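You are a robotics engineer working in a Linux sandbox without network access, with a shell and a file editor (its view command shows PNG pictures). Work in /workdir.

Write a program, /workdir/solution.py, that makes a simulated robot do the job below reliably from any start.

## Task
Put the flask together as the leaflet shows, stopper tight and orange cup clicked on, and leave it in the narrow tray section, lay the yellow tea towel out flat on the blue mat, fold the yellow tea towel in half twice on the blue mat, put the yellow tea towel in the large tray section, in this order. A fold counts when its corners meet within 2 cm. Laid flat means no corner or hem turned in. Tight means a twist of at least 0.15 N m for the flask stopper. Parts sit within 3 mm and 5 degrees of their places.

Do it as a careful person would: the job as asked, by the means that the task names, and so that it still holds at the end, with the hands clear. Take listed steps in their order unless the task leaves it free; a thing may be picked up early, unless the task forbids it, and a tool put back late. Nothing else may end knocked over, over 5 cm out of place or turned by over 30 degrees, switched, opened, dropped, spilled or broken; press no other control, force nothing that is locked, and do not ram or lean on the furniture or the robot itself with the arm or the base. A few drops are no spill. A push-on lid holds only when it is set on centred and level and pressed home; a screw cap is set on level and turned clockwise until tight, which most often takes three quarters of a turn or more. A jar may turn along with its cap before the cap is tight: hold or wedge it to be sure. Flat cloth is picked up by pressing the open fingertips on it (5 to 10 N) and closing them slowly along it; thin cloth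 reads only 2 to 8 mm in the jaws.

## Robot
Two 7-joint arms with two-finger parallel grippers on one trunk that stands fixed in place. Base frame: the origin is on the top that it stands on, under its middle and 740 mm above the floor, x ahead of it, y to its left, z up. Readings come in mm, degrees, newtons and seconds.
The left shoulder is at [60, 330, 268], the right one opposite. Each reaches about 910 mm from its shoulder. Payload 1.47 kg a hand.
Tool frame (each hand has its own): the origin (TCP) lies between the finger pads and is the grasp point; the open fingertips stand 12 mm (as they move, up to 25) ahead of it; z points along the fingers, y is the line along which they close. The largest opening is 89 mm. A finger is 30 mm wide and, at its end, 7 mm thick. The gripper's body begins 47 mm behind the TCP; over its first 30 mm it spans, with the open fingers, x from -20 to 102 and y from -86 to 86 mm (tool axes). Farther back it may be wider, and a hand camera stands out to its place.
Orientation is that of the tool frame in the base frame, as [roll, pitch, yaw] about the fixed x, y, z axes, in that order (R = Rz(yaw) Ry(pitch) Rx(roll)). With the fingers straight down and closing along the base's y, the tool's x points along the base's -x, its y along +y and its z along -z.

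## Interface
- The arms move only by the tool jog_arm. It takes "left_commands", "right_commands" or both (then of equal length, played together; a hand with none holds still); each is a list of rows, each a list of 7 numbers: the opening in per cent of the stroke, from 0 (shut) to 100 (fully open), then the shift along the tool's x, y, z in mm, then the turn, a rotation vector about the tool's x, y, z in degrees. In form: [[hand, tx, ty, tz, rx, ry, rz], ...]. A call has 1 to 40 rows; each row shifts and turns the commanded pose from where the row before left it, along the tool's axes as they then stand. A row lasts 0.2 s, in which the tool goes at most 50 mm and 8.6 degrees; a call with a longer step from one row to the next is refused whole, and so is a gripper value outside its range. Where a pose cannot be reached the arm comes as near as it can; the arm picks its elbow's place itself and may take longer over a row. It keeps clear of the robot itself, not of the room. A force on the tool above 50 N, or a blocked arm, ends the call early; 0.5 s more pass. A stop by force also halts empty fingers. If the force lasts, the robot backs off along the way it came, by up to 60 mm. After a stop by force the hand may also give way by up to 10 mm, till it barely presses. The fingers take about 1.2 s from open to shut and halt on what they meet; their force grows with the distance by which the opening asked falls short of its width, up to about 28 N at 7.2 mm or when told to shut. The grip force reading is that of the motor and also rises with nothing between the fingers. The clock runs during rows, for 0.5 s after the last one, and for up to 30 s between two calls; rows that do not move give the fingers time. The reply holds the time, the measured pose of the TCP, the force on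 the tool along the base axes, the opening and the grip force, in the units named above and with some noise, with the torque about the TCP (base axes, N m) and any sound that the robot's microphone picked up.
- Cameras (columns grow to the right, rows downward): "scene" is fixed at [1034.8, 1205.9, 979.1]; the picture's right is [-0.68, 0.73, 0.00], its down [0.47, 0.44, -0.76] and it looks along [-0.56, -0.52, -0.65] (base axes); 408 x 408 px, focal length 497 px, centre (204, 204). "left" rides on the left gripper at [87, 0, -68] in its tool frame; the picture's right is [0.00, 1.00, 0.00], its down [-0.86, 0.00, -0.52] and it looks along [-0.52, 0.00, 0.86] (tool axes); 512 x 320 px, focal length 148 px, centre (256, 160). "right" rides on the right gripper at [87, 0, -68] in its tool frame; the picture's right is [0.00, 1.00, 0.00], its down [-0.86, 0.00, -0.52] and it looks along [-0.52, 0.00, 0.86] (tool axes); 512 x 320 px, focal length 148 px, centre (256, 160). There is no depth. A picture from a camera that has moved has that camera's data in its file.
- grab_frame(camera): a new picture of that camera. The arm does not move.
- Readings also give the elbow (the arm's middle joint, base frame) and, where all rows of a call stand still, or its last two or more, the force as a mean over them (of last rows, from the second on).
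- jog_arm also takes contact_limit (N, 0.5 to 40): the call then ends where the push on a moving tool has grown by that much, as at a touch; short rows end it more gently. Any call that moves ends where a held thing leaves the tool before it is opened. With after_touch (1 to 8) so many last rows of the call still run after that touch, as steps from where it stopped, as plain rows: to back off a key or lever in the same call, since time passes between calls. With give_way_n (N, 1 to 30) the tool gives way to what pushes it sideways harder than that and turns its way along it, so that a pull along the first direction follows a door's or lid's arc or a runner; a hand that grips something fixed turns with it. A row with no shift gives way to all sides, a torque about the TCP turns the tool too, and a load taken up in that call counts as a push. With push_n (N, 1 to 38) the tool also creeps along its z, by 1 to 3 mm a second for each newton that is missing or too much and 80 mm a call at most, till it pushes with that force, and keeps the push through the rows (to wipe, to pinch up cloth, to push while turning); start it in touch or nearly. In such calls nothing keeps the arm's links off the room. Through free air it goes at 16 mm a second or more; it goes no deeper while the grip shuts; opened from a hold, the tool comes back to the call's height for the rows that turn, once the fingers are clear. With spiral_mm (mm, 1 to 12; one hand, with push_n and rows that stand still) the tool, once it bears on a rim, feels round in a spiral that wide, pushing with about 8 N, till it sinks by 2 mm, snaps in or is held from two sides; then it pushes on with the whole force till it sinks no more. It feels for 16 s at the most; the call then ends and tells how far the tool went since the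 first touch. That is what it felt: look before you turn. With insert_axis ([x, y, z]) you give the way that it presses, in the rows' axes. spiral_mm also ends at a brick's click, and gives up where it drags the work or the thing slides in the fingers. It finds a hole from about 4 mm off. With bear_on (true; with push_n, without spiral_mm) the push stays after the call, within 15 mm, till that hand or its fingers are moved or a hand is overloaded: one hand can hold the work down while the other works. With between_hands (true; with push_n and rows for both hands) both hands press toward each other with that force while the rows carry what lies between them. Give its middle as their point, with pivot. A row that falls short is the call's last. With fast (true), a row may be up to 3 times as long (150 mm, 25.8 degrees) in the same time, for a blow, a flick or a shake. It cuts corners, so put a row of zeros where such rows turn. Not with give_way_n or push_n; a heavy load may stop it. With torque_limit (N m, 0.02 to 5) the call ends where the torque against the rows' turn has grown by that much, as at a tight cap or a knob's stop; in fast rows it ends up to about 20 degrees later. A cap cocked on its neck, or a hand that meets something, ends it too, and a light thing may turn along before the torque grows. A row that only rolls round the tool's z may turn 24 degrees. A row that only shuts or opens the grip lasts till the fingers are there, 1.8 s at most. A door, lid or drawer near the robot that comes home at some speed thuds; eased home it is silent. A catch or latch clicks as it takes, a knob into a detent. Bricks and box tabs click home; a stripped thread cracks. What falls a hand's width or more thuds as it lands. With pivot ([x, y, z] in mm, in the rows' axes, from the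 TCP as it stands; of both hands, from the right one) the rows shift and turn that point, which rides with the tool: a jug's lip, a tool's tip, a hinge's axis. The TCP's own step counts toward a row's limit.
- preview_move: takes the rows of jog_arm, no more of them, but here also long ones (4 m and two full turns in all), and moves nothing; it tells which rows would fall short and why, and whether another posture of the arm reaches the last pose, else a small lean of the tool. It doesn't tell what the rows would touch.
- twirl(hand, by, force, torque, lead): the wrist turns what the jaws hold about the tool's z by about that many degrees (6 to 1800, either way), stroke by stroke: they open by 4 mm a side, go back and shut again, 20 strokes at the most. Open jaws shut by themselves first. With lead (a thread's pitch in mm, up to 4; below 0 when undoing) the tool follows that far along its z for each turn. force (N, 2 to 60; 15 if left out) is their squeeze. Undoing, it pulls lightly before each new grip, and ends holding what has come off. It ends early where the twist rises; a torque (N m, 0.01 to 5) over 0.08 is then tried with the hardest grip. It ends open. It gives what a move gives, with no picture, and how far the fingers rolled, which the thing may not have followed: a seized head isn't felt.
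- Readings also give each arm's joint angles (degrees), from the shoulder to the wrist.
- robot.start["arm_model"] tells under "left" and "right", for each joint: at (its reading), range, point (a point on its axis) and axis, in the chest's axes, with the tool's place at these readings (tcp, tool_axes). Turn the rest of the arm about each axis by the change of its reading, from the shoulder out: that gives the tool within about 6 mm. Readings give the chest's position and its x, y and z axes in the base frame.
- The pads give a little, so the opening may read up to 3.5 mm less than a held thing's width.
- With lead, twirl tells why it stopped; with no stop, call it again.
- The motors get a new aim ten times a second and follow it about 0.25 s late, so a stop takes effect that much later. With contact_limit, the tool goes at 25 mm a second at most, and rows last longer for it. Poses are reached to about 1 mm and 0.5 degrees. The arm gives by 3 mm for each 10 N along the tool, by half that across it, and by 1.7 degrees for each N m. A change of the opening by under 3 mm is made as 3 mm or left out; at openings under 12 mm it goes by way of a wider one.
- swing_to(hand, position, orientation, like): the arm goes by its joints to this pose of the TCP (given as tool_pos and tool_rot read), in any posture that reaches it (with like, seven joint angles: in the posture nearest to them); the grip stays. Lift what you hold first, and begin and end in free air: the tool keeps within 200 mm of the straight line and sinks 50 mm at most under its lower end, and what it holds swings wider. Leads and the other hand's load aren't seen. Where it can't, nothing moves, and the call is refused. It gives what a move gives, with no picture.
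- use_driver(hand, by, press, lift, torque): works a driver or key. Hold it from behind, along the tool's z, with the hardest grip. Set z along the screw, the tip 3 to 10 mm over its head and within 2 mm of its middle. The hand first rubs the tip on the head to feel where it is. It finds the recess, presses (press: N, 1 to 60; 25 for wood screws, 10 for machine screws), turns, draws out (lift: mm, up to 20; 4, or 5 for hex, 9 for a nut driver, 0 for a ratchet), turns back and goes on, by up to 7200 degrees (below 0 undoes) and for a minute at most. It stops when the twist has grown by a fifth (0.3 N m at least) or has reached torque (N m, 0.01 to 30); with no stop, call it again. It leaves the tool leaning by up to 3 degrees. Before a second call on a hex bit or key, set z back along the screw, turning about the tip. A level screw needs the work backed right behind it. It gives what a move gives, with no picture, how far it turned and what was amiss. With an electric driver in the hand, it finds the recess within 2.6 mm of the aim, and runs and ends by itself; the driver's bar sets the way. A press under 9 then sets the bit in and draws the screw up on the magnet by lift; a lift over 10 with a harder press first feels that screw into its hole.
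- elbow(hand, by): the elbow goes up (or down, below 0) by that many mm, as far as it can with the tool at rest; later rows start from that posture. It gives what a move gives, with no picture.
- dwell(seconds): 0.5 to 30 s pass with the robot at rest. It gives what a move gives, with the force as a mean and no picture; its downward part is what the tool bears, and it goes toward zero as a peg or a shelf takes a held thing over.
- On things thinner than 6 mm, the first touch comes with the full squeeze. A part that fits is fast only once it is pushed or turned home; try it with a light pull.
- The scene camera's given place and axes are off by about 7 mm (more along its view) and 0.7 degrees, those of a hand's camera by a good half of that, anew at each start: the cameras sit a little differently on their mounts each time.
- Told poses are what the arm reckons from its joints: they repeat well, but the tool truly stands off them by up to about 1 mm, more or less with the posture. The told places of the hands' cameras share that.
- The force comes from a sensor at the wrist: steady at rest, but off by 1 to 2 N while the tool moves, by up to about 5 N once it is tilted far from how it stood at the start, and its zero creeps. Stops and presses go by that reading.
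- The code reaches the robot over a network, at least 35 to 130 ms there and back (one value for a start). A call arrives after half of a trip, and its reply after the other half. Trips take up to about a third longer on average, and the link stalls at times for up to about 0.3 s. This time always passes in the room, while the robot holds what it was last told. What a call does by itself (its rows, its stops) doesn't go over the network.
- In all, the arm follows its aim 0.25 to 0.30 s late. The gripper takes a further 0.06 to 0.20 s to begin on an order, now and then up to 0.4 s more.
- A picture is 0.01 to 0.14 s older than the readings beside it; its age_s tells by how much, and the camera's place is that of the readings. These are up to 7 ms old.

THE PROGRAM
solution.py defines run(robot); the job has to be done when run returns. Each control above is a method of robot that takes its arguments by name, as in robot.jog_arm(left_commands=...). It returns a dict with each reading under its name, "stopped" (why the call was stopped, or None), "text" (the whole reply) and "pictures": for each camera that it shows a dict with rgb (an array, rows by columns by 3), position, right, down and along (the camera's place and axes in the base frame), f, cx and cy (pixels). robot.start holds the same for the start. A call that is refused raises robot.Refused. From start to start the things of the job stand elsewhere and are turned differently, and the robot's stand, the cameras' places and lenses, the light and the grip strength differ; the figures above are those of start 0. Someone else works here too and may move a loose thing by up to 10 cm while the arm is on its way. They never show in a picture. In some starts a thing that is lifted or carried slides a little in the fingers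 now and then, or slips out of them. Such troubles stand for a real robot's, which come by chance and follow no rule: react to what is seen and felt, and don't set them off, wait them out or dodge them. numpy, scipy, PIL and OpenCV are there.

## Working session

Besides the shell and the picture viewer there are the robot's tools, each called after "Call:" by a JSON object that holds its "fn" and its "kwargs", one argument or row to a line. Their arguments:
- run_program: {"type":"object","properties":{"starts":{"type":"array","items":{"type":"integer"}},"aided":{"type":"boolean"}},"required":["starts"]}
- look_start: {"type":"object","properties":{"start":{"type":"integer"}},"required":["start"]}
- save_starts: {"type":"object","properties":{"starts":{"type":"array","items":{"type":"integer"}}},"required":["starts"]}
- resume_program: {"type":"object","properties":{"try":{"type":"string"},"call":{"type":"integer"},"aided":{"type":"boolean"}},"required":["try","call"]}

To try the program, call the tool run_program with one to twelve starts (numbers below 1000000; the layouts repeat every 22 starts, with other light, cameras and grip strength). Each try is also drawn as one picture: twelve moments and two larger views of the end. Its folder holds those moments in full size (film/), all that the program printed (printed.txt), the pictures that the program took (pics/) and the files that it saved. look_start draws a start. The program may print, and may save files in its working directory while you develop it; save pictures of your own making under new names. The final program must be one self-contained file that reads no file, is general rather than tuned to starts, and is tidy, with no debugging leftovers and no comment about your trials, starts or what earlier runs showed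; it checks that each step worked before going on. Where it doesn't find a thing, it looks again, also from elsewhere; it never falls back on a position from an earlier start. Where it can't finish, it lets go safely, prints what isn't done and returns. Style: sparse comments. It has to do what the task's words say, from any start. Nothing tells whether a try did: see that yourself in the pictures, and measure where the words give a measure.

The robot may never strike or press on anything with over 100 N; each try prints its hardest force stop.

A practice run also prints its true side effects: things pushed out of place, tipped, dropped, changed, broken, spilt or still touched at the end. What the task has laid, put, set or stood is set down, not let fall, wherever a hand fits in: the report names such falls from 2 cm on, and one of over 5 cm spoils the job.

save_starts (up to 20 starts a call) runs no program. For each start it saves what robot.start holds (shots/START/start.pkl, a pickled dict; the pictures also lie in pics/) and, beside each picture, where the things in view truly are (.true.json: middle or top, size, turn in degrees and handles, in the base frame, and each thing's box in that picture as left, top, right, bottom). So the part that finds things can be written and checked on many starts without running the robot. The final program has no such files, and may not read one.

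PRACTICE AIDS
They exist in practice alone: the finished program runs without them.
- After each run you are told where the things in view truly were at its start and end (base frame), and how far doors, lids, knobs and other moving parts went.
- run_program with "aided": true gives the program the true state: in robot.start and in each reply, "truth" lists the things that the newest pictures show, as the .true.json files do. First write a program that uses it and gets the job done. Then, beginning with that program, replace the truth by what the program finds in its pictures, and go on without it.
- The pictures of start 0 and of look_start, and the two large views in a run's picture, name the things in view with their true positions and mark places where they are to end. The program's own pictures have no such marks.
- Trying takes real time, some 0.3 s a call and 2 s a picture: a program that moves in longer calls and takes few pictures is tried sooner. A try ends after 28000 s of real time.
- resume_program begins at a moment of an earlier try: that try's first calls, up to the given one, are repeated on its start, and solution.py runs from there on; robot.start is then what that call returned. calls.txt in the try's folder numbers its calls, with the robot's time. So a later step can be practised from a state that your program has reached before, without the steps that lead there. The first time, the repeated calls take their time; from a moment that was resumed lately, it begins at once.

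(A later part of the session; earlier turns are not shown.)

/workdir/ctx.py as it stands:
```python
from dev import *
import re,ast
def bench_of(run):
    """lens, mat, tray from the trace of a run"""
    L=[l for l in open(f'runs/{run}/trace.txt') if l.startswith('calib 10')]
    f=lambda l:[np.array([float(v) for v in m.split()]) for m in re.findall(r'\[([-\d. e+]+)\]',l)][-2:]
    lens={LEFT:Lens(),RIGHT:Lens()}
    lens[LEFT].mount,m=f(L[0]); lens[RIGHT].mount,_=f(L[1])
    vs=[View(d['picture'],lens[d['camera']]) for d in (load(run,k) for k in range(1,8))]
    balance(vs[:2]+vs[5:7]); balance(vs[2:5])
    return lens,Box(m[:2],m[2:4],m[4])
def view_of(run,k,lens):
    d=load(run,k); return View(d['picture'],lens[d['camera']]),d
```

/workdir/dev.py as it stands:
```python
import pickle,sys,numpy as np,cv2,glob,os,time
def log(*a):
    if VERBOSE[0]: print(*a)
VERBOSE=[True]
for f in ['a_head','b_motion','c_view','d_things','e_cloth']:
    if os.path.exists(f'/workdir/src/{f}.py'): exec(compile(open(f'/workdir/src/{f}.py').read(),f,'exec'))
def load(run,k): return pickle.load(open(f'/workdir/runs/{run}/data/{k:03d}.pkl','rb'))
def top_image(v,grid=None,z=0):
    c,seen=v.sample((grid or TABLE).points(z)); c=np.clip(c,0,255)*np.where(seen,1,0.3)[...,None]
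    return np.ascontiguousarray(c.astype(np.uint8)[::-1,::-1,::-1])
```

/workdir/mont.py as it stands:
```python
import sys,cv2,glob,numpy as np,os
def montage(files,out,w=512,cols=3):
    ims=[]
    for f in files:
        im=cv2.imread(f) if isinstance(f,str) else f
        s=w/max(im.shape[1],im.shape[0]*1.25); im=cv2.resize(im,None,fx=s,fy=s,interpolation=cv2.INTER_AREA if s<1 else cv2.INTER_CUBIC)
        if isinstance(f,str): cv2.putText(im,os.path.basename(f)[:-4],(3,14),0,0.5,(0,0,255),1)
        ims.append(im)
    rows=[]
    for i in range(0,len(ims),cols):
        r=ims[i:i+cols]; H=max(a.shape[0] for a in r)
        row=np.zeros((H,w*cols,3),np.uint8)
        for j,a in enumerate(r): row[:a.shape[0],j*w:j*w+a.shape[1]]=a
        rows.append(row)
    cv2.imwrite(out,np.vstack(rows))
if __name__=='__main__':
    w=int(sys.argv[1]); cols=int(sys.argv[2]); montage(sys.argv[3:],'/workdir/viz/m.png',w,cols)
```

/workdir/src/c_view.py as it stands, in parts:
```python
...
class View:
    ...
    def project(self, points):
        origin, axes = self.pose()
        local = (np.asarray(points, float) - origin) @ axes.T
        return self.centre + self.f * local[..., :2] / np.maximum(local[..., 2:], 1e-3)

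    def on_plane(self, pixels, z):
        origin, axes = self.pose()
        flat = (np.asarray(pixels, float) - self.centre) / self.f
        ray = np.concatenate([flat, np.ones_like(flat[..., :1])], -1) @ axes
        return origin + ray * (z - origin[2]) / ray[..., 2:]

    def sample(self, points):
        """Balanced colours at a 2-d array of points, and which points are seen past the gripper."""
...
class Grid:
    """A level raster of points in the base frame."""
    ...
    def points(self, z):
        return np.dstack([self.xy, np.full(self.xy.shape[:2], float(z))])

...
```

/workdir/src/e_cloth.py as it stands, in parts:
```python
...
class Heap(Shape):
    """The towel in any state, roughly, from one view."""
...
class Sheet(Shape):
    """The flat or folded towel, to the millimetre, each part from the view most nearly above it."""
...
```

View /workdir/viz/m.png

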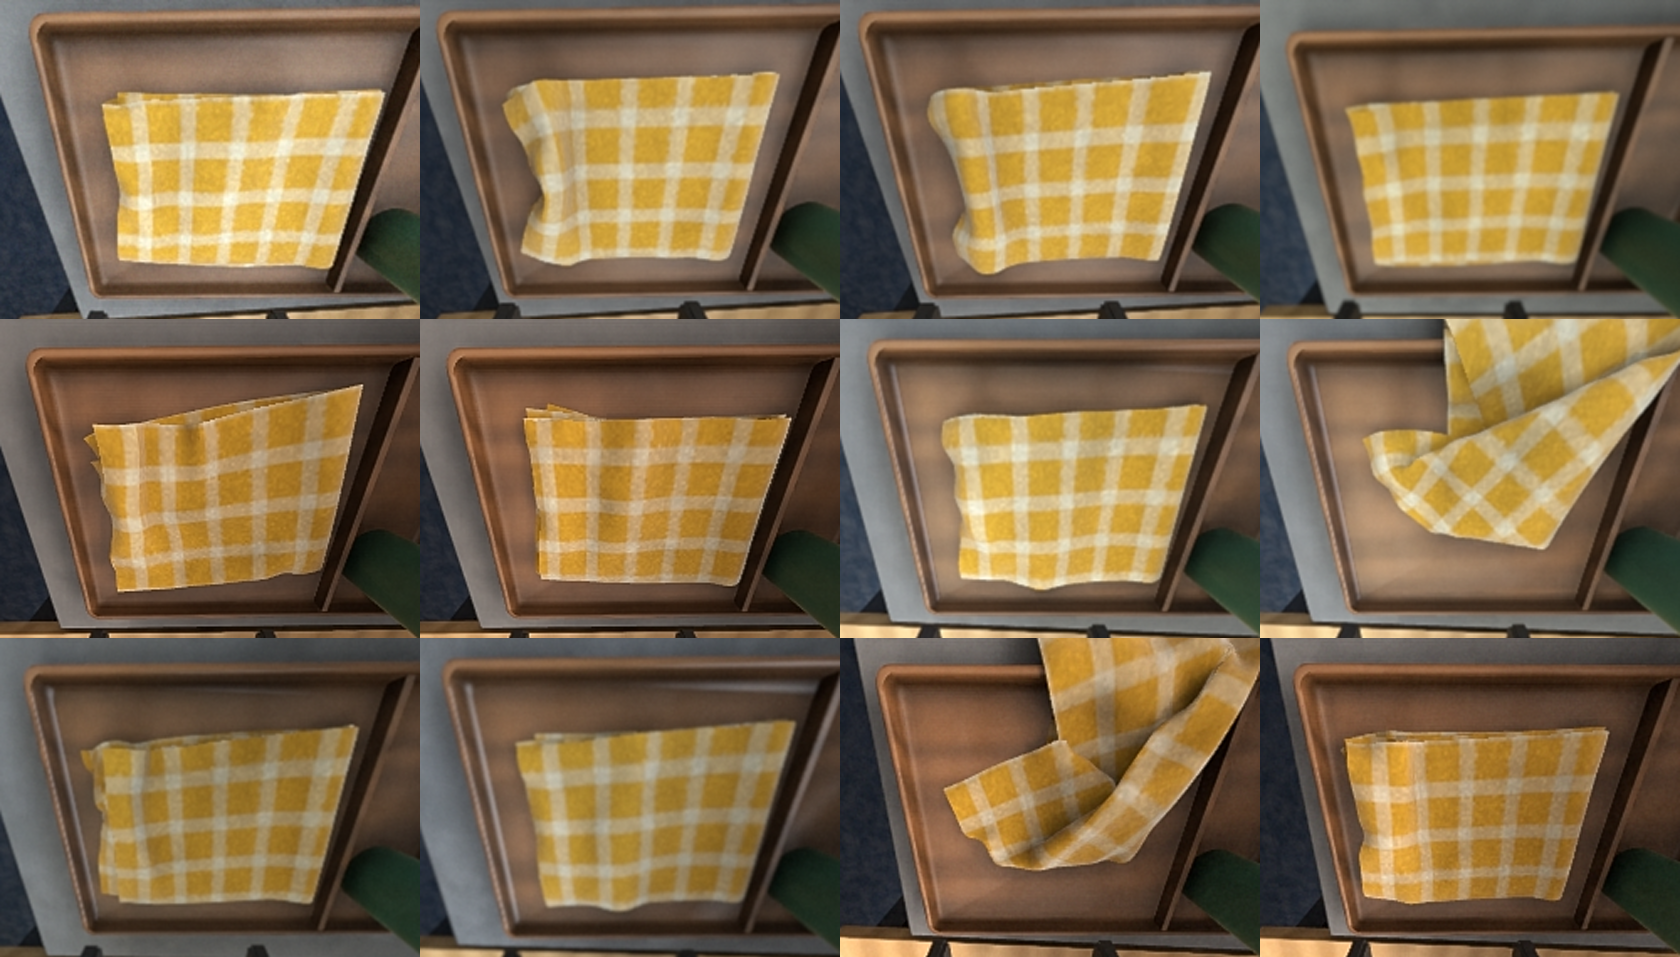

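```bash
cd /workdir; sed -n '/def stow/,/def run/p' old/h_towel_056.py; for s in 57 59 60 62 63 64 65 66 67; do echo "== $s"; awk '/^STAGE/{st=$2} /^VARIANT/{print} /^pinch/{if(st!="spread" && st!="fold1") print} /^   TOWEL/{if(st!="spread" && st!="fold1") print}' runs/056_start$s/trace.txt | cut -c1-140; done
```

```text
    def stow(self, packet):
        log('STAGE stow')
        self.bench.check_tray()
        tray = self.bench.tray
        packet = self.examine(packet.box.corner((1, 1)), *packet.box.axes[::-1], 1)
        return self.carry(packet, tray.world((142, -76)), tray.axes[0], -tray.axes[1], TRAY_FLOOR)

    def run(self):
== 57
== 59
VARIANT fold 0
   TOWEL [[443, 554, 2], [432, 542, 26], [440, 116, 14], [437, 120, 12]] 0.51 26.0 d [16, 438, 426, 434, 422, 5]
   TOWEL [[443, 554, 2], [432, 542, 26], [440, 116, 14], [437, 120, 12]] 0.51 26.0 d [16, 438, 426, 434, 422, 5]
pinch [('left', array([400., 164.,  24.]), 4.9, 'c3@57')]
   TOWEL [[443, 554, 2], [432, 541, 26], [445, 264, 141], [440, 257, 134]] 0.37 148.0 d [17, 290, 277, 297, 284, 9]
   TOWEL [[443, 554, 2], [434, 540, 26], [445, 510, 28], [439, 503, 21]] 0.26 34.0 d [17, 44, 32, 51, 37, 9]
   TOWEL [[443, 554, 2], [444, 549, 10], [439, 557, 13], [438, 543, 19]] 0.26 33.0 d [5, 5, 9, 12, 8, 14]
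   TOWEL [[443, 554, 2], [444, 549, 10], [439, 557, 13], [439, 543, 19]] 0.26 33.0 d [5, 5, 9, 12, 8, 14]
VARIANT stow 2
pinch [('left', array([388., 507.,  27.]), 7.5, 'c3@62')]
   TOWEL [[440, 417, 238], [434, 427, 249], [425, 409, 285], [416, 387, 263]] 0.08 285.0 d [12, 17, 20, 38, 44, 24]
   TOWEL [[431, 509, 37], [426, 518, 48], [417, 500, 84], [408, 479, 67]] 0.21 84.0 d [10, 17, 20, 38, 43, 23]
   TOWEL [[426, 554, 2], [430, 553, 4], [431, 536, 37], [436, 510, 29]] 0.25 40.0 d [4, 19, 17, 45, 43, 26]
   TOWEL [[427, 555, 2], [431, 553, 9], [423, 545, 23], [436, 524, 22]] 0.25 33.0 d [4, 11, 11, 32, 29, 25]
VARIANT fold 1
   TOWEL [[439, 114, 7], [441, 127, 3], [443, 555, 9], [437, 550, 2]] 0.51 14.0 d [13, 441, 428, 436, 423, 8]
   TOWEL [[439, 114, 7], [441, 127, 3], [443, 555, 9], [437, 550, 2]] 0.51 14.0 d [13, 441, 428, 436, 423, 8]
pinch [('left', array([397., 160.,  22.]), 8.4, 'c1@55')]
   TOWEL [[427, 248, 126], [433, 250, 146], [443, 555, 9], [437, 550, 2]] 0.37 156.0 d [6, 307, 305, 302, 300, 8]
   TOWEL [[426, 495, 14], [438, 507, 39], [443, 554, 10], [437, 550, 2]] 0.26 43.0 d [17, 61, 47, 56, 43, 7]
   TOWEL [[433, 541, 36], [435, 534, 29], [442, 554, 12], [437, 550, 2]] 0.26 36.0 d [7, 16, 21, 10, 16, 6]
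   TOWEL [[437, 547, 28], [441, 540, 25], [442, 555, 10], [437, 550, 2]] 0.26 28.0 d [8, 9, 15, 3, 11, 7]
VARIANT stow 0
pinch [('left', array([388., 488.,  24.]), 6.4, 'c1@74')]
   TOWEL [[421, 374, 282], [423, 403, 273], [438, 415, 242], [439, 408, 234]] 0.07 282.0 d [29, 44, 19, 38, 17, 7]
   TOWEL [[414, 452, 81], [415, 482, 73], [433, 490, 42], [432, 484, 32]] 0.22 81.0 d [30, 42, 20, 37, 17, 6]
   TOWEL [[432, 520, 42], [427, 516, 34], [439, 518, 2], [434, 509, 2]] 0.25 42.0 d [6, 7, 12, 11, 10, 10]
   TOWEL [[437, 525, 18], [440, 523, 14], [438, 527, 2], [437, 513, 2]] 0.26 25.0 d [4, 2, 4, 12, 10, 14]
VARIANT stow 1
pinch [('left', array([385., 461.,  25.]), 6.4, 'c3@73')]
   TOWEL [[422, 398, 275], [416, 400, 260], [436, 382, 239], [434, 378, 237]] 0.06 279.0 d [6, 21, 27, 23, 28, 4]
   TOWEL [[419, 500, 75], [413, 502, 60], [433, 483, 39], [431, 480, 37]] 0.18 79.0 d [6, 22, 28, 23, 28, 4]
   TOWEL [[425, 441, 33], [414, 450, 21], [435, 505, 22], [425, 531, 2]] 0.22 42.0 d [14, 65, 59, 90, 82, 28]
   TOWEL [[427, 435, 25], [421, 446, 23], [436, 503, 15], [420, 537, 2]] 0.23 34.0 d [13, 69, 59, 102, 91, 38]
== 60
VARIANT fold 1
   TOWEL [[438, 555, 7], [431, 551, 18], [440, 121, 4], [441, 120, 2]] 0.5 18.0 d [8, 434, 430, 435, 431, 1]
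   TOWEL [[438, 555, 7], [431, 551, 18], [440, 121, 4], [441, 120, 2]] 0.5 18.0 d [8, 434, 430, 435, 431, 1]
pinch [('left', array([398., 164.,  23.]), 3.2, 'c2@60')]
   TOWEL [[438, 555, 7], [434, 547, 19], [440, 266, 143], [437, 267, 135]] 0.36 158.0 d [9, 289, 281, 288, 280, 3]
   TOWEL [[438, 555, 7], [434, 547, 19], [438, 512, 27], [436, 513, 20]] 0.25 43.0 d [9, 43, 35, 42, 34, 2]
   TOWEL [[438, 555, 6], [440, 550, 6], [440, 550, 23], [436, 542, 24]] 0.25 50.0 d [5, 5, 0, 13, 9, 9]
   TOWEL [[438, 555, 6], [440, 550, 6], [439, 553, 23], [436, 544, 24]] 0.25 50.0 d [5, 2, 3, 11, 7, 9]
VARIANT stow 0
pinch [('left', array([385., 496.,  24.]), 7.2, 'c3@69')]
   TOWEL [[427, 428, 235], [431, 426, 245], [428, 425, 265], [434, 419, 263]] 0.07 286.0 d [4, 3, 3, 11, 8, 8]
   TOWEL [[424, 496, 36], [427, 495, 45], [424, 493, 66], [430, 488, 63]] 0.2 86.0 d [3, 3, 4, 10, 8, 8]
   TOWEL [[425, 526, 3], [430, 525, 6], [428, 540, 10], [434, 530, 16]] 0.25 28.0 d [5, 14, 15, 10, 6, 12]
   TOWEL [[420, 528, 2], [426, 529, 3], [426, 544, 9], [435, 534, 8]] 0.25 27.0 d [6, 17, 15, 16, 10, 13]
VARIANT stow 1
pinch [('left', array([377., 474.,  24.]), 8.1, 'c0@69')]
   TOWEL [[417, 404, 232], [410, 394, 256], [413, 412, 246], [423, 414, 266]] 0.08 270.0 d [12, 9, 18, 12, 24, 10]
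   TOWEL [[421, 490, 32], [413, 481, 55], [415, 499, 46], [426, 501, 65]] 0.22 69.0 d [12, 11, 18, 12, 24, 11]
   TOWEL [[419, 518, 5], [420, 507, 23], [419, 530, 12], [434, 525, 11]] 0.25 39.0 d [11, 12, 23, 17, 23, 16]
   TOWEL [[417, 516, 2], [420, 515, 9], [407, 534, 6], [435, 535, 2]] 0.25 33.0 d [3, 21, 23, 26, 25, 28]
VARIANT fold 2
   TOWEL [[433, 115, 16], [438, 115, 2], [437, 554, 2], [439, 542, 7]] 0.5 24.0 d [5, 439, 439, 427, 427, 12]
   TOWEL [[433, 115, 16], [438, 115, 2], [437, 554, 2], [439, 542, 7]] 0.5 24.0 d [5, 439, 439, 427, 427, 12]
pinch [('left', array([394., 150.,  23.]), 2.9, 'c0@52')]
   TOWEL [[420, 279, 149], [422, 253, 140], [437, 553, 2], [440, 539, 8]] 0.37 156.0 d [26, 275, 300, 261, 287, 14]
   TOWEL [[416, 538, 37], [417, 511, 29], [437, 553, 2], [441, 539, 6]] 0.25 43.0 d [27, 26, 47, 25, 37, 15]
   TOWEL [[426, 557, 3], [414, 531, 27], [437, 553, 2], [441, 539, 5]] 0.25 40.0 d [29, 12, 32, 23, 28, 15]
   TOWEL [[426, 557, 3], [415, 533, 25], [437, 553, 2], [441, 539, 5]] 0.25 40.0 d [26, 12, 30, 23, 27, 15]
== 62
VARIANT fold 0
   TOWEL [[440, 115, 6], [441, 120, 14], [440, 551, 9], [440, 553, 7]] 0.51 14.0 d [5, 436, 431, 438, 433, 2]
   TOWEL [[440, 115, 6], [441, 120, 14], [440, 551, 9], [440, 553, 7]] 0.51 14.0 d [5, 436, 431, 438, 433, 2]
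pinch [('left', array([398., 164.,  23.]), 6.4, 'c1@61')]
   TOWEL [[429, 267, 145], [433, 253, 149], [440, 551, 9], [440, 553, 7]] 0.36 153.0 d [15, 284, 298, 286, 300, 2]
   TOWEL [[429, 515, 30], [434, 501, 36], [440, 551, 10], [440, 553, 8]] 0.26 38.0 d [15, 38, 50, 40, 52, 2]
   TOWEL [[430, 543, 8], [439, 555, 3], [442, 551, 4], [441, 553, 2]] 0.27 23.0 d [15, 14, 5, 15, 3, 2]
   TOWEL [[430, 543, 8], [439, 555, 2], [442, 551, 4], [441, 553, 2]] 0.27 23.0 d [15, 14, 5, 15, 3, 2]
VARIANT stow 0
pinch [('left', array([386., 489.,  24.]), 10.1, 'c0@68')]
   TOWEL [[427, 409, 278], [430, 412, 277], [429, 409, 265], [427, 423, 248]] 0.06 282.0 d [4, 2, 3, 14, 11, 14]
   TOWEL [[422, 483, 78], [425, 486, 77], [424, 483, 64], [422, 499, 45]] 0.22 81.0 d [4, 2, 3, 16, 13, 16]
   TOWEL [[420, 526, 8], [427, 527, 2], [427, 512, 3], [431, 509, 3]] 0.25 21.0 d [7, 16, 15, 20, 18, 5]
   TOWEL [[427, 526, 6], [428, 528, 2], [428, 513, 4], [431, 509, 4]] 0.25 21.0 d [2, 13, 15, 17, 19, 5]
VARIANT stow 1
pinch [('left', array([377., 463.,  24.]), 7.3, 'c3@71')]
   TOWEL [[432, 395, 245], [432, 392, 235], [431, 392, 247], [432, 390, 237]] 0.07 267.0 d [3, 3, 1, 5, 2, 2]
   TOWEL [[433, 491, 45], [432, 488, 35], [432, 487, 47], [432, 487, 37]] 0.21 68.0 d [3, 4, 1, 4, 1, 0]
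   TOWEL [[437, 509, 8], [440, 504, 4], [438, 504, 6], [444, 508, 2]] 0.24 31.0 d [6, 5, 2, 7, 6, 7]
   TOWEL [[436, 525, 2], [429, 510, 2], [436, 511, 5], [442, 509, 5]] 0.25 23.0 d [17, 14, 7, 17, 13, 6]
   TOWEL [[436, 525, 2], [429, 510, 2], [436, 511, 5], [442, 509, 5]] 0.25 23.0 d [17, 14, 7, 17, 13, 6]
VARIANT stow 2
pinch [('left', array([383., 490.,  24.]), 4.5, 'c1@49')]
   TOWEL [[425, 418, 252], [423, 418, 240], [427, 419, 241], [273, 417, 69]] 0.09 267.0 d [2, 2, 4, 152, 150, 154]
   TOWEL [[391, 765, 55], [397, 779, 36], [395, 761, 36], [242, 906, 7]] 0.22 71.0 d [15, 6, 18, 205, 200, 211]
   TOWEL [[410, 772, 7], [396, 773, 9], [402, 760, 7], [240, 906, 7]] 0.24 40.0 d [14, 14, 14, 216, 205, 218]
   TOWEL [[413, 762, 7], [396, 773, 9], [402, 760, 7], [241, 906, 7]] 0.24 38.0 d [20, 11, 14, 224, 204, 217]
VARIANT fold 1
   TOWEL [[433, 122, 18], [435, 126, 12], [426, 558, 2], [428, 550, 21]] 0.5 21.0 d [4, 436, 432, 428, 424, 8]
   TOWEL [[433, 122, 18], [435, 126, 12], [426, 558, 2], [428, 550, 21]] 0.5 21.0 d [4, 436, 432, 428, 424, 8]
pinch [('left', array([399., 168.,  23.]), 3.1, 'c1@55')]
   TOWEL [[423, 260, 138], [411, 271, 144], [427, 557, 2], [432, 546, 21]] 0.35 156.0 d [16, 297, 286, 286, 276, 12]
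   TOWEL [[421, 509, 23], [409, 519, 29], [426, 558, 2], [435, 547, 17]] 0.25 47.0 d [16, 49, 43, 40, 38, 14]
   TOWEL [[417, 576, 2], [407, 551, 8], [426, 558, 2], [438, 548, 12]] 0.26 37.0 d [27, 20, 20, 35, 31, 16]
   TOWEL [[417, 576, 2], [407, 551, 8], [426, 558, 2], [438, 548, 12]] 0.26 37.0 d [27, 20, 20, 35, 31, 16]
VARIANT fold 2
   TOWEL [[435, 112, 7], [431, 123, 5], [441, 551, 11], [428, 543, 14]] 0.51 18.0 d [12, 439, 428, 431, 420, 15]
   TOWEL [[435, 112, 7], [431, 123, 5], [441, 551, 11], [428, 543, 14]] 0.51 18.0 d [12, 439, 428, 431, 420, 15]
pinch [('left', array([394., 147.,  24.]), 3.9, 'c1@44')]
   TOWEL [[434, 263, 136], [419, 265, 151], [441, 550, 11], [428, 543, 14]] 0.36 153.0 d [15, 287, 286, 280, 278, 15]
   TOWEL [[435, 520, 21], [420, 523, 37], [441, 550, 18], [428, 542, 13]] 0.25 40.0 d [15, 31, 34, 23, 21, 15]
   TOWEL [[435, 551, 27], [431, 556, 17], [442, 552, 2], [428, 536, 4]] 0.26 36.0 d [6, 7, 12, 17, 20, 21]
   TOWEL [[437, 554, 26], [432, 557, 15], [442, 552, 2], [428, 536, 4]] 0.26 35.0 d [6, 5, 11, 20, 21, 21]
VARIANT stow 0
pinch [('left', array([391., 499.,  24.]), 6.7, 'c3@52')]
   TOWEL [[438, 400, 281], [420, 428, 260], [434, 426, 243], [415, 415, 246]] 0.06 281.0 d [33, 26, 14, 27, 14, 22]
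   TOWEL [[430, 468, 81], [412, 495, 60], [426, 493, 41], [407, 483, 46]] 0.22 83.0 d [32, 25, 14, 27, 13, 21]
   TOWEL [[434, 511, 39], [427, 515, 23], [433, 506, 12], [422, 504, 12]] 0.25 39.0 d [8, 5, 11, 14, 12, 11]
   TOWEL [[435, 520, 17], [429, 518, 5], [433, 506, 3], [430, 505, 2]] 0.25 31.0 d [6, 14, 13, 16, 13, 3]
VARIANT stow 1
pinch [('left', array([379., 462.,  26.]), 10.1, 'c3@66')]
   TOWEL [[419, 399, 251], [420, 396, 244], [426, 386, 245], [424, 388, 241]] 0.07 271.0 d [3, 15, 12, 12, 9, 3]
   TOWEL [[421, 502, 50], [424, 497, 42], [430, 487, 45], [425, 490, 39]] 0.21 71.0 d [6, 17, 12, 13, 7, 6]
   TOWEL [[440, 519, 5], [435, 512, 2], [438, 499, 6], [435, 502, 3]] 0.25 28.0 d [9, 20, 13, 18, 10, 4]
   TOWEL [[444, 528, 7], [433, 520, 3], [438, 508, 3], [437, 508, 2]] 0.25 28.0 d [14, 21, 13, 21, 13, 1]
   TOWEL [[444, 528, 7], [433, 520, 3], [438, 508, 3], [437, 508, 2]] 0.25 28.0 d [14, 21, 13, 21, 13, 1]
VARIANT stow 2
pinch [('left', array([387., 488.,  25.]), 6.4, 'c3@53')]
   TOWEL [[434, 400, 250], [423, 394, 249], [425, 386, 244], [385, 384, 44]] 0.1 264.0 d [13, 17, 8, 52, 39, 40]
   TOWEL [[389, 763, 54], [383, 775, 53], [376, 774, 47], [264, 820, 8]] 0.2 68.0 d [13, 17, 7, 137, 127, 121]
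   TOWEL [[415, 768, 10], [404, 777, 9], [399, 770, 7], [264, 820, 9]] 0.23 43.0 d [14, 16, 9, 160, 146, 144]
   TOWEL [[413, 763, 9], [403, 775, 7], [398, 768, 7], [264, 820, 9]] 0.23 43.0 d [16, 16, 9, 160, 146, 144]
== 63
VARIANT fold 1
   TOWEL [[443, 69, 4], [441, 67, 3], [440, 504, 2], [439, 501, 15]] 0.51 15.0 d [3, 435, 437, 432, 434, 3]
   TOWEL [[443, 69, 4], [441, 67, 3], [440, 504, 2], [439, 501, 15]] 0.51 15.0 d [3, 435, 437, 432, 434, 3]
pinch [('left', array([400., 112.,  24.]), 8.8, 'c0@61')]
   TOWEL [[433, 202, 157], [430, 208, 144], [440, 504, 2], [442, 497, 14]] 0.37 162.0 d [7, 302, 296, 295, 289, 7]
   TOWEL [[437, 452, 37], [431, 455, 28], [440, 504, 2], [441, 497, 14]] 0.26 47.0 d [7, 52, 50, 45, 43, 7]
   TOWEL [[439, 506, 17], [429, 487, 20], [440, 504, 2], [443, 497, 12]] 0.26 32.0 d [21, 2, 20, 10, 17, 8]
   TOWEL [[439, 506, 17], [428, 488, 19], [440, 504, 2], [443, 497, 12]] 0.26 32.0 d [21, 2, 20, 10, 17, 8]
VARIANT stow 1
pinch [('left', array([385., 438.,  27.]), 9.2, 'c1@65')]
   TOWEL [[444, 354, 273], [427, 336, 253], [427, 377, 228], [427, 373, 257]] 0.07 277.0 d [25, 29, 41, 25, 37, 4]
   TOWEL [[439, 426, 74], [421, 409, 53], [423, 449, 26], [425, 447, 56]] 0.21 77.0 d [25, 28, 40, 25, 38, 3]
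   TOWEL [[435, 487, 13], [428, 451, 31], [427, 471, 2], [431, 473, 14]] 0.24 38.0 d [37, 18, 20, 15, 22, 4]
   TOWEL [[432, 491, 2], [422, 466, 26], [428, 476, 2], [431, 477, 3]] 0.24 34.0 d [27, 16, 12, 14, 14, 3]
VARIANT fold 2
   TOWEL [[440, 504, 2], [442, 505, 4], [439, 72, 14], [440, 67, 2]] 0.51 14.0 d [2, 432, 433, 437, 438, 5]
   TOWEL [[440, 504, 2], [442, 505, 4], [439, 72, 14], [440, 67, 2]] 0.51 14.0 d [2, 432, 433, 437, 438, 5]
pinch [('left', array([399., 102.,  24.]), 3.2, 'c2@49')]
   TOWEL [[439, 503, 2], [442, 501, 4], [418, 232, 161], [430, 217, 139]] 0.37 162.0 d [4, 272, 270, 286, 284, 19]
   TOWEL [[440, 503, 2], [443, 502, 5], [424, 488, 47], [428, 475, 24]] 0.24 55.0 d [3, 22, 24, 30, 31, 14]
   TOWEL [[441, 503, 2], [443, 502, 4], [435, 515, 2], [429, 496, 29]] 0.25 29.0 d [2, 13, 15, 14, 15, 20]
   TOWEL [[441, 503, 2], [443, 502, 4], [435, 515, 2], [431, 500, 29]] 0.25 29.0 d [2, 13, 15, 10, 12, 16]
VARIANT stow 2
pinch [('left', array([385., 464.,  25.]), 8.5, 'c3@58')]
   TOWEL [[427, 380, 228], [435, 367, 253], [437, 369, 252], [411, 350, 271]] 0.06 271.0 d [15, 15, 3, 34, 29, 32]
   TOWEL [[415, 466, 22], [432, 448, 51], [432, 450, 50], [405, 434, 73]] 0.22 73.0 d [25, 23, 2, 34, 30, 31]
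   TOWEL [[400, 484, 2], [434, 474, 10], [432, 484, 5], [420, 460, 36]] 0.25 36.0 d [35, 32, 10, 31, 20, 27]
   TOWEL [[403, 487, 2], [434, 474, 4], [435, 490, 2], [418, 461, 21]] 0.25 25.0 d [34, 32, 16, 30, 21, 34]
VARIANT fold 0
   TOWEL [[437, 67, 14], [425, 82, 4], [441, 505, 2], [434, 489, 25]] 0.51 25.0 d [19, 438, 423, 422, 407, 17]
   TOWEL [[437, 67, 14], [425, 82, 4], [441, 505, 2], [434, 489, 25]] 0.51 25.0 d [19, 438, 423, 422, 407, 17]
pinch [('left', array([398., 113.,  23.]), 4.9, 'c1@41')]
   TOWEL [[419, 228, 156], [424, 210, 141], [441, 505, 2], [434, 489, 25]] 0.36 156.0 d [19, 278, 295, 261, 279, 17]
   TOWEL [[423, 471, 43], [423, 457, 27], [440, 505, 2], [433, 487, 25]] 0.26 43.0 d [14, 38, 51, 19, 32, 19]
   TOWEL [[433, 504, 9], [429, 496, 12], [440, 505, 2], [443, 499, 8]] 0.27 26.0 d [9, 7, 14, 11, 14, 7]
   TOWEL [[433, 504, 8], [429, 496, 12], [440, 505, 2], [443, 499, 8]] 0.27 25.0 d [9, 7, 14, 11, 14, 7]
VARIANT stow 0
pinch [('left', array([383., 437.,  25.]), 4.9, 'c1@74')]
   TOWEL [[435, 366, 254], [427, 359, 272], [431, 363, 237], [413, 380, 247]] 0.05 280.0 d [11, 5, 6, 26, 25, 25]
   TOWEL [[432, 444, 54], [423, 437, 73], [427, 442, 37], [410, 459, 47]] 0.21 80.0 d [11, 5, 6, 27, 26, 24]
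   TOWEL [[429, 479, 6], [425, 471, 16], [436, 468, 2], [432, 484, 3]] 0.24 32.0 d [9, 13, 11, 6, 15, 16]
   TOWEL [[434, 481, 5], [435, 473, 9], [436, 468, 2], [432, 484, 3]] 0.24 27.0 d [8, 13, 5, 4, 11, 16]
VARIANT stow 1
pinch [('left', array([381., 415.,  25.]), 10.8, 'c2@76')]
   TOWEL [[438, 348, 252], [435, 343, 270], [439, 341, 240], [432, 352, 247]] 0.06 289.0 d [6, 7, 4, 7, 9, 13]
   TOWEL [[435, 445, 50], [433, 439, 71], [438, 437, 38], [429, 451, 45]] 0.21 88.0 d [6, 9, 5, 8, 13, 17]
   TOWEL [[440, 453, 18], [439, 457, 27], [437, 444, 3], [438, 459, 16]] 0.23 38.0 d [4, 9, 13, 6, 2, 15]
   TOWEL [[443, 461, 10], [442, 462, 19], [437, 444, 2], [431, 471, 13]] 0.24 29.0 d [1, 18, 19, 16, 14, 28]
== 64
VARIANT fold 2
   TOWEL [[435, 122, 16], [437, 115, 9], [440, 553, 5], [435, 545, 15]] 0.51 16.0 d [7, 431, 438, 423, 430, 9]
   TOWEL [[435, 122, 16], [437, 115, 9], [440, 553, 5], [435, 545, 15]] 0.51 16.0 d [7, 431, 438, 423, 430, 9]
pinch [('left', array([400., 151.,  23.]), 3.5, 'c0@45')]
   TOWEL [[440, 261, 139], [435, 265, 129], [440, 553, 5], [436, 543, 14]] 0.36 153.0 d [6, 292, 288, 282, 278, 11]
   TOWEL [[440, 521, 25], [435, 522, 17], [440, 553, 4], [437, 543, 14]] 0.24 49.0 d [5, 32, 31, 22, 21, 10]
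   TOWEL [[442, 575, 5], [444, 557, 19], [440, 553, 2], [443, 548, 4]] 0.26 36.0 d [18, 22, 6, 27, 9, 6]
   TOWEL [[442, 575, 5], [444, 557, 19], [440, 553, 2], [443, 548, 4]] 0.26 36.0 d [18, 22, 6, 27, 9, 6]
== 65
VARIANT fold 0
   TOWEL [[442, 117, 3], [441, 116, 2], [441, 555, 3], [443, 554, 4]] 0.51 11.0 d [1, 438, 439, 437, 438, 2]
   TOWEL [[442, 117, 3], [441, 116, 2], [441, 555, 3], [443, 554, 4]] 0.51 11.0 d [1, 438, 439, 437, 438, 2]
pinch [('left', array([402., 164.,  24.]), 6.7, 'c0@62')]
   TOWEL [[439, 262, 137], [437, 262, 129], [441, 555, 3], [443, 554, 4]] 0.37 146.0 d [2, 293, 293, 292, 292, 2]
   TOWEL [[439, 508, 23], [437, 508, 15], [441, 555, 4], [443, 554, 5]] 0.27 31.0 d [2, 47, 47, 46, 46, 2]
   TOWEL [[437, 556, 7], [436, 550, 13], [441, 555, 3], [444, 554, 4]] 0.27 18.0 d [6, 4, 7, 7, 9, 3]
   TOWEL [[437, 556, 7], [436, 550, 13], [441, 555, 3], [444, 554, 4]] 0.27 18.0 d [6, 4, 7, 7, 9, 3]
VARIANT stow 1
pinch [('left', array([383., 486.,  25.]), 10.5, 'c1@82')]
   TOWEL [[433, 415, 255], [433, 422, 269], [429, 427, 243], [435, 423, 253]] 0.08 277.0 d [7, 13, 6, 8, 2, 7]
   TOWEL [[430, 487, 53], [430, 495, 68], [428, 499, 41], [432, 496, 52]] 0.19 77.0 d [8, 12, 4, 9, 2, 5]
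   TOWEL [[431, 522, 7], [438, 526, 16], [439, 522, 4], [436, 520, 7]] 0.24 35.0 d [8, 8, 4, 5, 6, 4]
   TOWEL [[422, 546, 2], [435, 542, 2], [442, 524, 2], [437, 522, 4]] 0.25 27.0 d [14, 30, 19, 28, 20, 5]
VARIANT fold 1
   TOWEL [[441, 120, 12], [428, 122, 14], [437, 553, 10], [438, 553, 16]] 0.5 17.0 d [13, 433, 431, 433, 431, 1]
   TOWEL [[441, 120, 12], [428, 122, 14], [437, 553, 10], [438, 553, 16]] 0.5 17.0 d [13, 433, 431, 433, 431, 1]
pinch [('left', array([398., 164.,  23.]), 3.6, 'c1@51')]
   TOWEL [[427, 266, 159], [422, 265, 148], [437, 552, 9], [439, 549, 14]] 0.37 169.0 d [5, 286, 287, 283, 285, 4]
   TOWEL [[428, 513, 43], [422, 511, 33], [437, 552, 9], [438, 549, 15]] 0.25 53.0 d [6, 40, 44, 37, 41, 3]
   TOWEL [[431, 559, 24], [418, 543, 20], [439, 552, 5], [440, 549, 14]] 0.25 41.0 d [21, 11, 23, 13, 23, 3]
   TOWEL [[431, 560, 24], [418, 543, 20], [439, 552, 6], [440, 549, 14]] 0.25 41.0 d [21, 11, 23, 14, 23, 3]
VARIANT stow 2
pinch [('left', array([387., 515.,  26.]), 8.4, 'c1@41')]
   TOWEL [[419, 391, 265], [422, 410, 258], [431, 428, 231], [436, 430, 240]] 0.07 276.0 d [19, 39, 20, 43, 24, 5]
   TOWEL [[414, 473, 64], [415, 492, 57], [424, 511, 30], [429, 513, 39]] 0.21 75.0 d [19, 39, 21, 43, 25, 5]
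   TOWEL [[428, 553, 18], [415, 526, 26], [429, 541, 2], [432, 542, 7]] 0.25 39.0 d [30, 12, 21, 12, 23, 3]
   TOWEL [[429, 554, 19], [416, 528, 11], [432, 542, 2], [434, 543, 8]] 0.25 38.0 d [29, 12, 21, 12, 23, 2]
== 66
VARIANT fold 1
   TOWEL [[443, 118, 3], [440, 120, 3], [442, 555, 2], [442, 553, 6]] 0.51 11.0 d [4, 437, 435, 435, 433, 2]
   TOWEL [[443, 118, 3], [440, 120, 3], [442, 555, 2], [442, 553, 6]] 0.51 11.0 d [4, 437, 435, 435, 433, 2]
pinch [('left', array([400., 164.,  23.]), 3.6, 'c1@59')]
   TOWEL [[444, 263, 140], [439, 262, 133], [442, 555, 2], [443, 550, 10]] 0.37 157.0 d [5, 292, 293, 287, 288, 5]
   TOWEL [[445, 510, 25], [440, 509, 19], [442, 555, 2], [443, 550, 10]] 0.25 44.0 d [5, 45, 46, 40, 41, 5]
   TOWEL [[447, 561, 16], [440, 534, 26], [442, 556, 2], [444, 552, 5]] 0.25 33.0 d [28, 7, 22, 9, 18, 4]
   TOWEL [[447, 561, 16], [440, 535, 25], [442, 556, 2], [444, 552, 5]] 0.25 33.0 d [27, 7, 21, 9, 17, 4]
VARIANT fold 2
   TOWEL [[442, 555, 2], [443, 552, 3], [442, 118, 7], [441, 117, 6]] 0.51 12.0 d [3, 437, 434, 438, 435, 1]
   TOWEL [[442, 555, 2], [443, 552, 3], [442, 118, 7], [441, 117, 6]] 0.51 12.0 d [3, 437, 434, 438, 435, 1]
pinch [('left', array([402., 151.,  23.]), 3.6, 'c3@51')]
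   TOWEL [[442, 554, 2], [443, 552, 3], [423, 269, 159], [420, 259, 139]] 0.37 159.0 d [2, 286, 284, 296, 294, 10]
   TOWEL [[442, 554, 2], [443, 553, 3], [423, 527, 43], [407, 513, 23]] 0.25 51.0 d [1, 33, 33, 54, 54, 21]
   TOWEL [[442, 554, 2], [444, 552, 2], [436, 564, 21], [429, 548, 25]] 0.25 39.0 d [3, 12, 14, 14, 16, 17]
   TOWEL [[442, 554, 2], [444, 552, 2], [437, 564, 19], [434, 552, 16]] 0.25 39.0 d [3, 11, 14, 8, 10, 12]
VARIANT stow 2
pinch [('left', array([389., 517.,  26.]), 7.2, 'c3@57')]
   TOWEL [[429, 418, 239], [432, 422, 247], [425, 435, 260], [425, 422, 269]] 0.07 273.0 d [5, 17, 15, 6, 7, 13]
   TOWEL [[422, 499, 40], [425, 503, 47], [417, 516, 60], [417, 502, 68]] 0.22 72.0 d [5, 18, 15, 6, 8, 14]
   TOWEL [[421, 539, 2], [421, 542, 8], [413, 555, 8], [418, 541, 27]] 0.25 41.0 d [3, 18, 15, 4, 3, 15]
   TOWEL [[417, 548, 2], [420, 547, 2], [411, 561, 4], [418, 544, 11]] 0.25 40.0 d [3, 14, 17, 4, 4, 18]
VARIANT stow 0
pinch [('left', array([384., 486.,  26.]), 7.6, 'c3@66')]
   TOWEL [[433, 415, 230], [434, 421, 242], [426, 418, 265], [443, 410, 261]] 0.09 275.0 d [6, 8, 9, 11, 14, 19]
   TOWEL [[417, 491, 30], [421, 493, 41], [412, 489, 65], [428, 482, 61]] 0.21 75.0 d [4, 5, 10, 14, 13, 17]
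   TOWEL [[430, 507, 2], [428, 518, 11], [422, 535, 14], [427, 520, 26]] 0.25 43.0 d [11, 29, 18, 13, 2, 16]
   TOWEL [[429, 518, 2], [426, 522, 2], [421, 537, 7], [428, 522, 8]] 0.25 42.0 d [5, 21, 16, 4, 2, 17]
   TOWEL [[429, 518, 2], [426, 522, 2], [421, 537, 7], [428, 522, 8]] 0.25 42.0 d [5, 21, 16, 4, 2, 17]
VARIANT stow 1
pinch [('left', array([382., 467.,  25.]), 7.6, 'c0@68')]
   TOWEL [[426, 388, 244], [428, 390, 241], [423, 391, 257], [423, 393, 258]] 0.07 282.0 d [3, 4, 5, 6, 6, 2]
   TOWEL [[351, 752, 47], [352, 750, 47], [354, 758, 64], [357, 758, 63]] 0.19 88.0 d [2, 7, 8, 8, 9, 3]
   TOWEL [[414, 752, 9], [391, 749, 14], [407, 756, 30], [356, 753, 30]] 0.24 49.0 d [23, 8, 17, 58, 35, 51]
   TOWEL [[417, 751, 9], [400, 748, 9], [405, 750, 25], [353, 746, 20]] 0.24 48.0 d [17, 12, 5, 64, 47, 52]
== 67
VARIANT fold 2
   TOWEL [[442, 504, 13], [442, 502, 4], [439, 67, 2], [444, 70, 11]] 0.51 13.0 d [2, 437, 435, 434, 432, 6]
   TOWEL [[442, 504, 13], [442, 502, 4], [439, 67, 2], [444, 70, 11]] 0.51 13.0 d [2, 437, 435, 434, 432, 6]
pinch [('left', array([407., 102.,  24.]), 5.2, 'c2@47')]
   TOWEL [[452, 495, 9], [441, 502, 2], [433, 218, 129], [437, 214, 142]] 0.36 155.0 d [13, 278, 284, 281, 288, 6]
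   TOWEL [[451, 495, 12], [441, 502, 4], [432, 476, 15], [436, 473, 28]] 0.25 53.0 d [12, 27, 28, 27, 29, 5]
   TOWEL [[451, 495, 9], [443, 502, 2], [432, 496, 24], [436, 521, 14]] 0.26 24.0 d [11, 19, 13, 30, 20, 25]
   TOWEL [[451, 495, 9], [443, 502, 2], [432, 498, 24], [436, 521, 14]] 0.26 24.0 d [11, 19, 12, 30, 20, 23]
VARIANT fold 0
   TOWEL [[433, 64, 4], [440, 72, 2], [443, 506, 12], [442, 502, 2]] 0.51 17.0 d [11, 442, 434, 438, 430, 4]
   TOWEL [[433, 64, 4], [440, 72, 2], [443, 506, 12], [442, 502, 2]] 0.51 17.0 d [11, 442, 434, 438, 430, 4]
pinch [('left', array([392., 112.,  23.]), 4.7, 'c1@62')]
   TOWEL [[432, 214, 132], [424, 205, 151], [443, 506, 12], [442, 502, 2]] 0.36 154.0 d [12, 292, 302, 288, 298, 4]
   TOWEL [[433, 460, 20], [423, 452, 38], [442, 506, 12], [442, 502, 2]] 0.27 42.0 d [13, 47, 57, 43, 53, 4]
   TOWEL [[436, 503, 14], [440, 504, 25], [442, 507, 10], [443, 502, 2]] 0.27 28.0 d [4, 7, 4, 7, 4, 5]
   TOWEL [[437, 503, 13], [441, 504, 24], [442, 507, 10], [443, 502, 2]] 0.27 28.0 d [4, 6, 3, 6, 3, 5]
VARIANT stow 2
pinch [('left', array([393., 458.,  25.]), 6.5, 'c0@62')]
   TOWEL [[448, 353, 281], [436, 357, 275], [433, 379, 251], [435, 375, 234]] 0.06 281.0 d [13, 30, 22, 26, 18, 4]
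   TOWEL [[437, 441, 80], [424, 445, 74], [423, 468, 49], [423, 463, 32]] 0.22 80.0 d [14, 30, 23, 26, 18, 5]
   TOWEL [[440, 494, 17], [444, 495, 16], [431, 495, 10], [417, 487, 2]] 0.27 24.0 d [4, 9, 13, 24, 28, 16]
   TOWEL [[440, 494, 14], [444, 495, 14], [432, 496, 5], [417, 482, 2]] 0.27 23.0 d [4, 8, 12, 26, 30, 21]
VARIANT fold 1
   TOWEL [[443, 505, 8], [443, 501, 6], [440, 66, 8], [428, 73, 19]] 0.51 19.0 d [4, 439, 435, 432, 428, 14]
   TOWEL [[443, 505, 8], [443, 501, 6], [440, 66, 8], [428, 73, 19]] 0.51 19.0 d [4, 439, 435, 432, 428, 14]
pinch [('left', array([398., 110.,  24.]), 4.7, 'c3@47')]
   TOWEL [[444, 502, 6], [444, 499, 4], [416, 185, 102], [432, 209, 152]] 0.35 158.0 d [3, 318, 315, 293, 290, 29]
   TOWEL [[443, 502, 11], [443, 499, 8], [408, 426, 19], [430, 450, 36]] 0.23 46.0 d [3, 84, 81, 54, 51, 33]
   TOWEL [[444, 502, 6], [443, 499, 4], [435, 460, 42], [437, 513, 14]] 0.25 42.0 d [3, 43, 40, 13, 15, 53]
   TOWEL [[444, 502, 5], [444, 500, 3], [449, 502, 30], [437, 513, 2]] 0.26 32.0 d [2, 5, 5, 13, 15, 16]
VARIANT stow 0
pinch [('left', array([391., 503.,  23.]), 0.0, 'c3@47')]
```

```bash
cd /workdir; cat > t_mask.py <<'E'
from ctx import *
from mont import montage
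ims=[]
for run,k in [('059_start69',83),('059_start72',68),('059_start74',88),('059_start75',52),('059_start76',61),('059_start78',68),('059_start71',52),('059_start78',71)]:
    lens,mat=bench_of(run); v,d=view_of(run,k,lens)
    s=Sheet([v],Heap(v,mat,13).box,13)
    rough=Heap(v,mat,13).box
    g=Grid(rough.centre - rough.size / 2 - 45, rough.centre + rough.size / 2 + 45, 1.0)
    im=np.clip(v.sample(g.points(13))[0],0,255).astype(np.uint8)[...,::-1].copy()
    im=cv2.resize(im,None,fx=2,fy=2)
    for p in s.outline: cv2.circle(im,tuple((2*(p-g.low))[::-1].astype(int).tolist()),0,(0,0,255))
    for c,col in zip(d['truth']['yellow tea towel']['own_corners'],[(255,0,0),(0,255,0),(255,0,255),(255,255,0)]):
        p=v.on_plane(v.project(c),13)[:2]; cv2.circle(im,tuple((2*(p-g.low))[::-1].astype(int).tolist()),4,col,-1)
    ims.append(im)
montage(ims,'viz/m.png',400,4)
E
python3 t_mask.py >/dev/null
```

```text
(no output)
```

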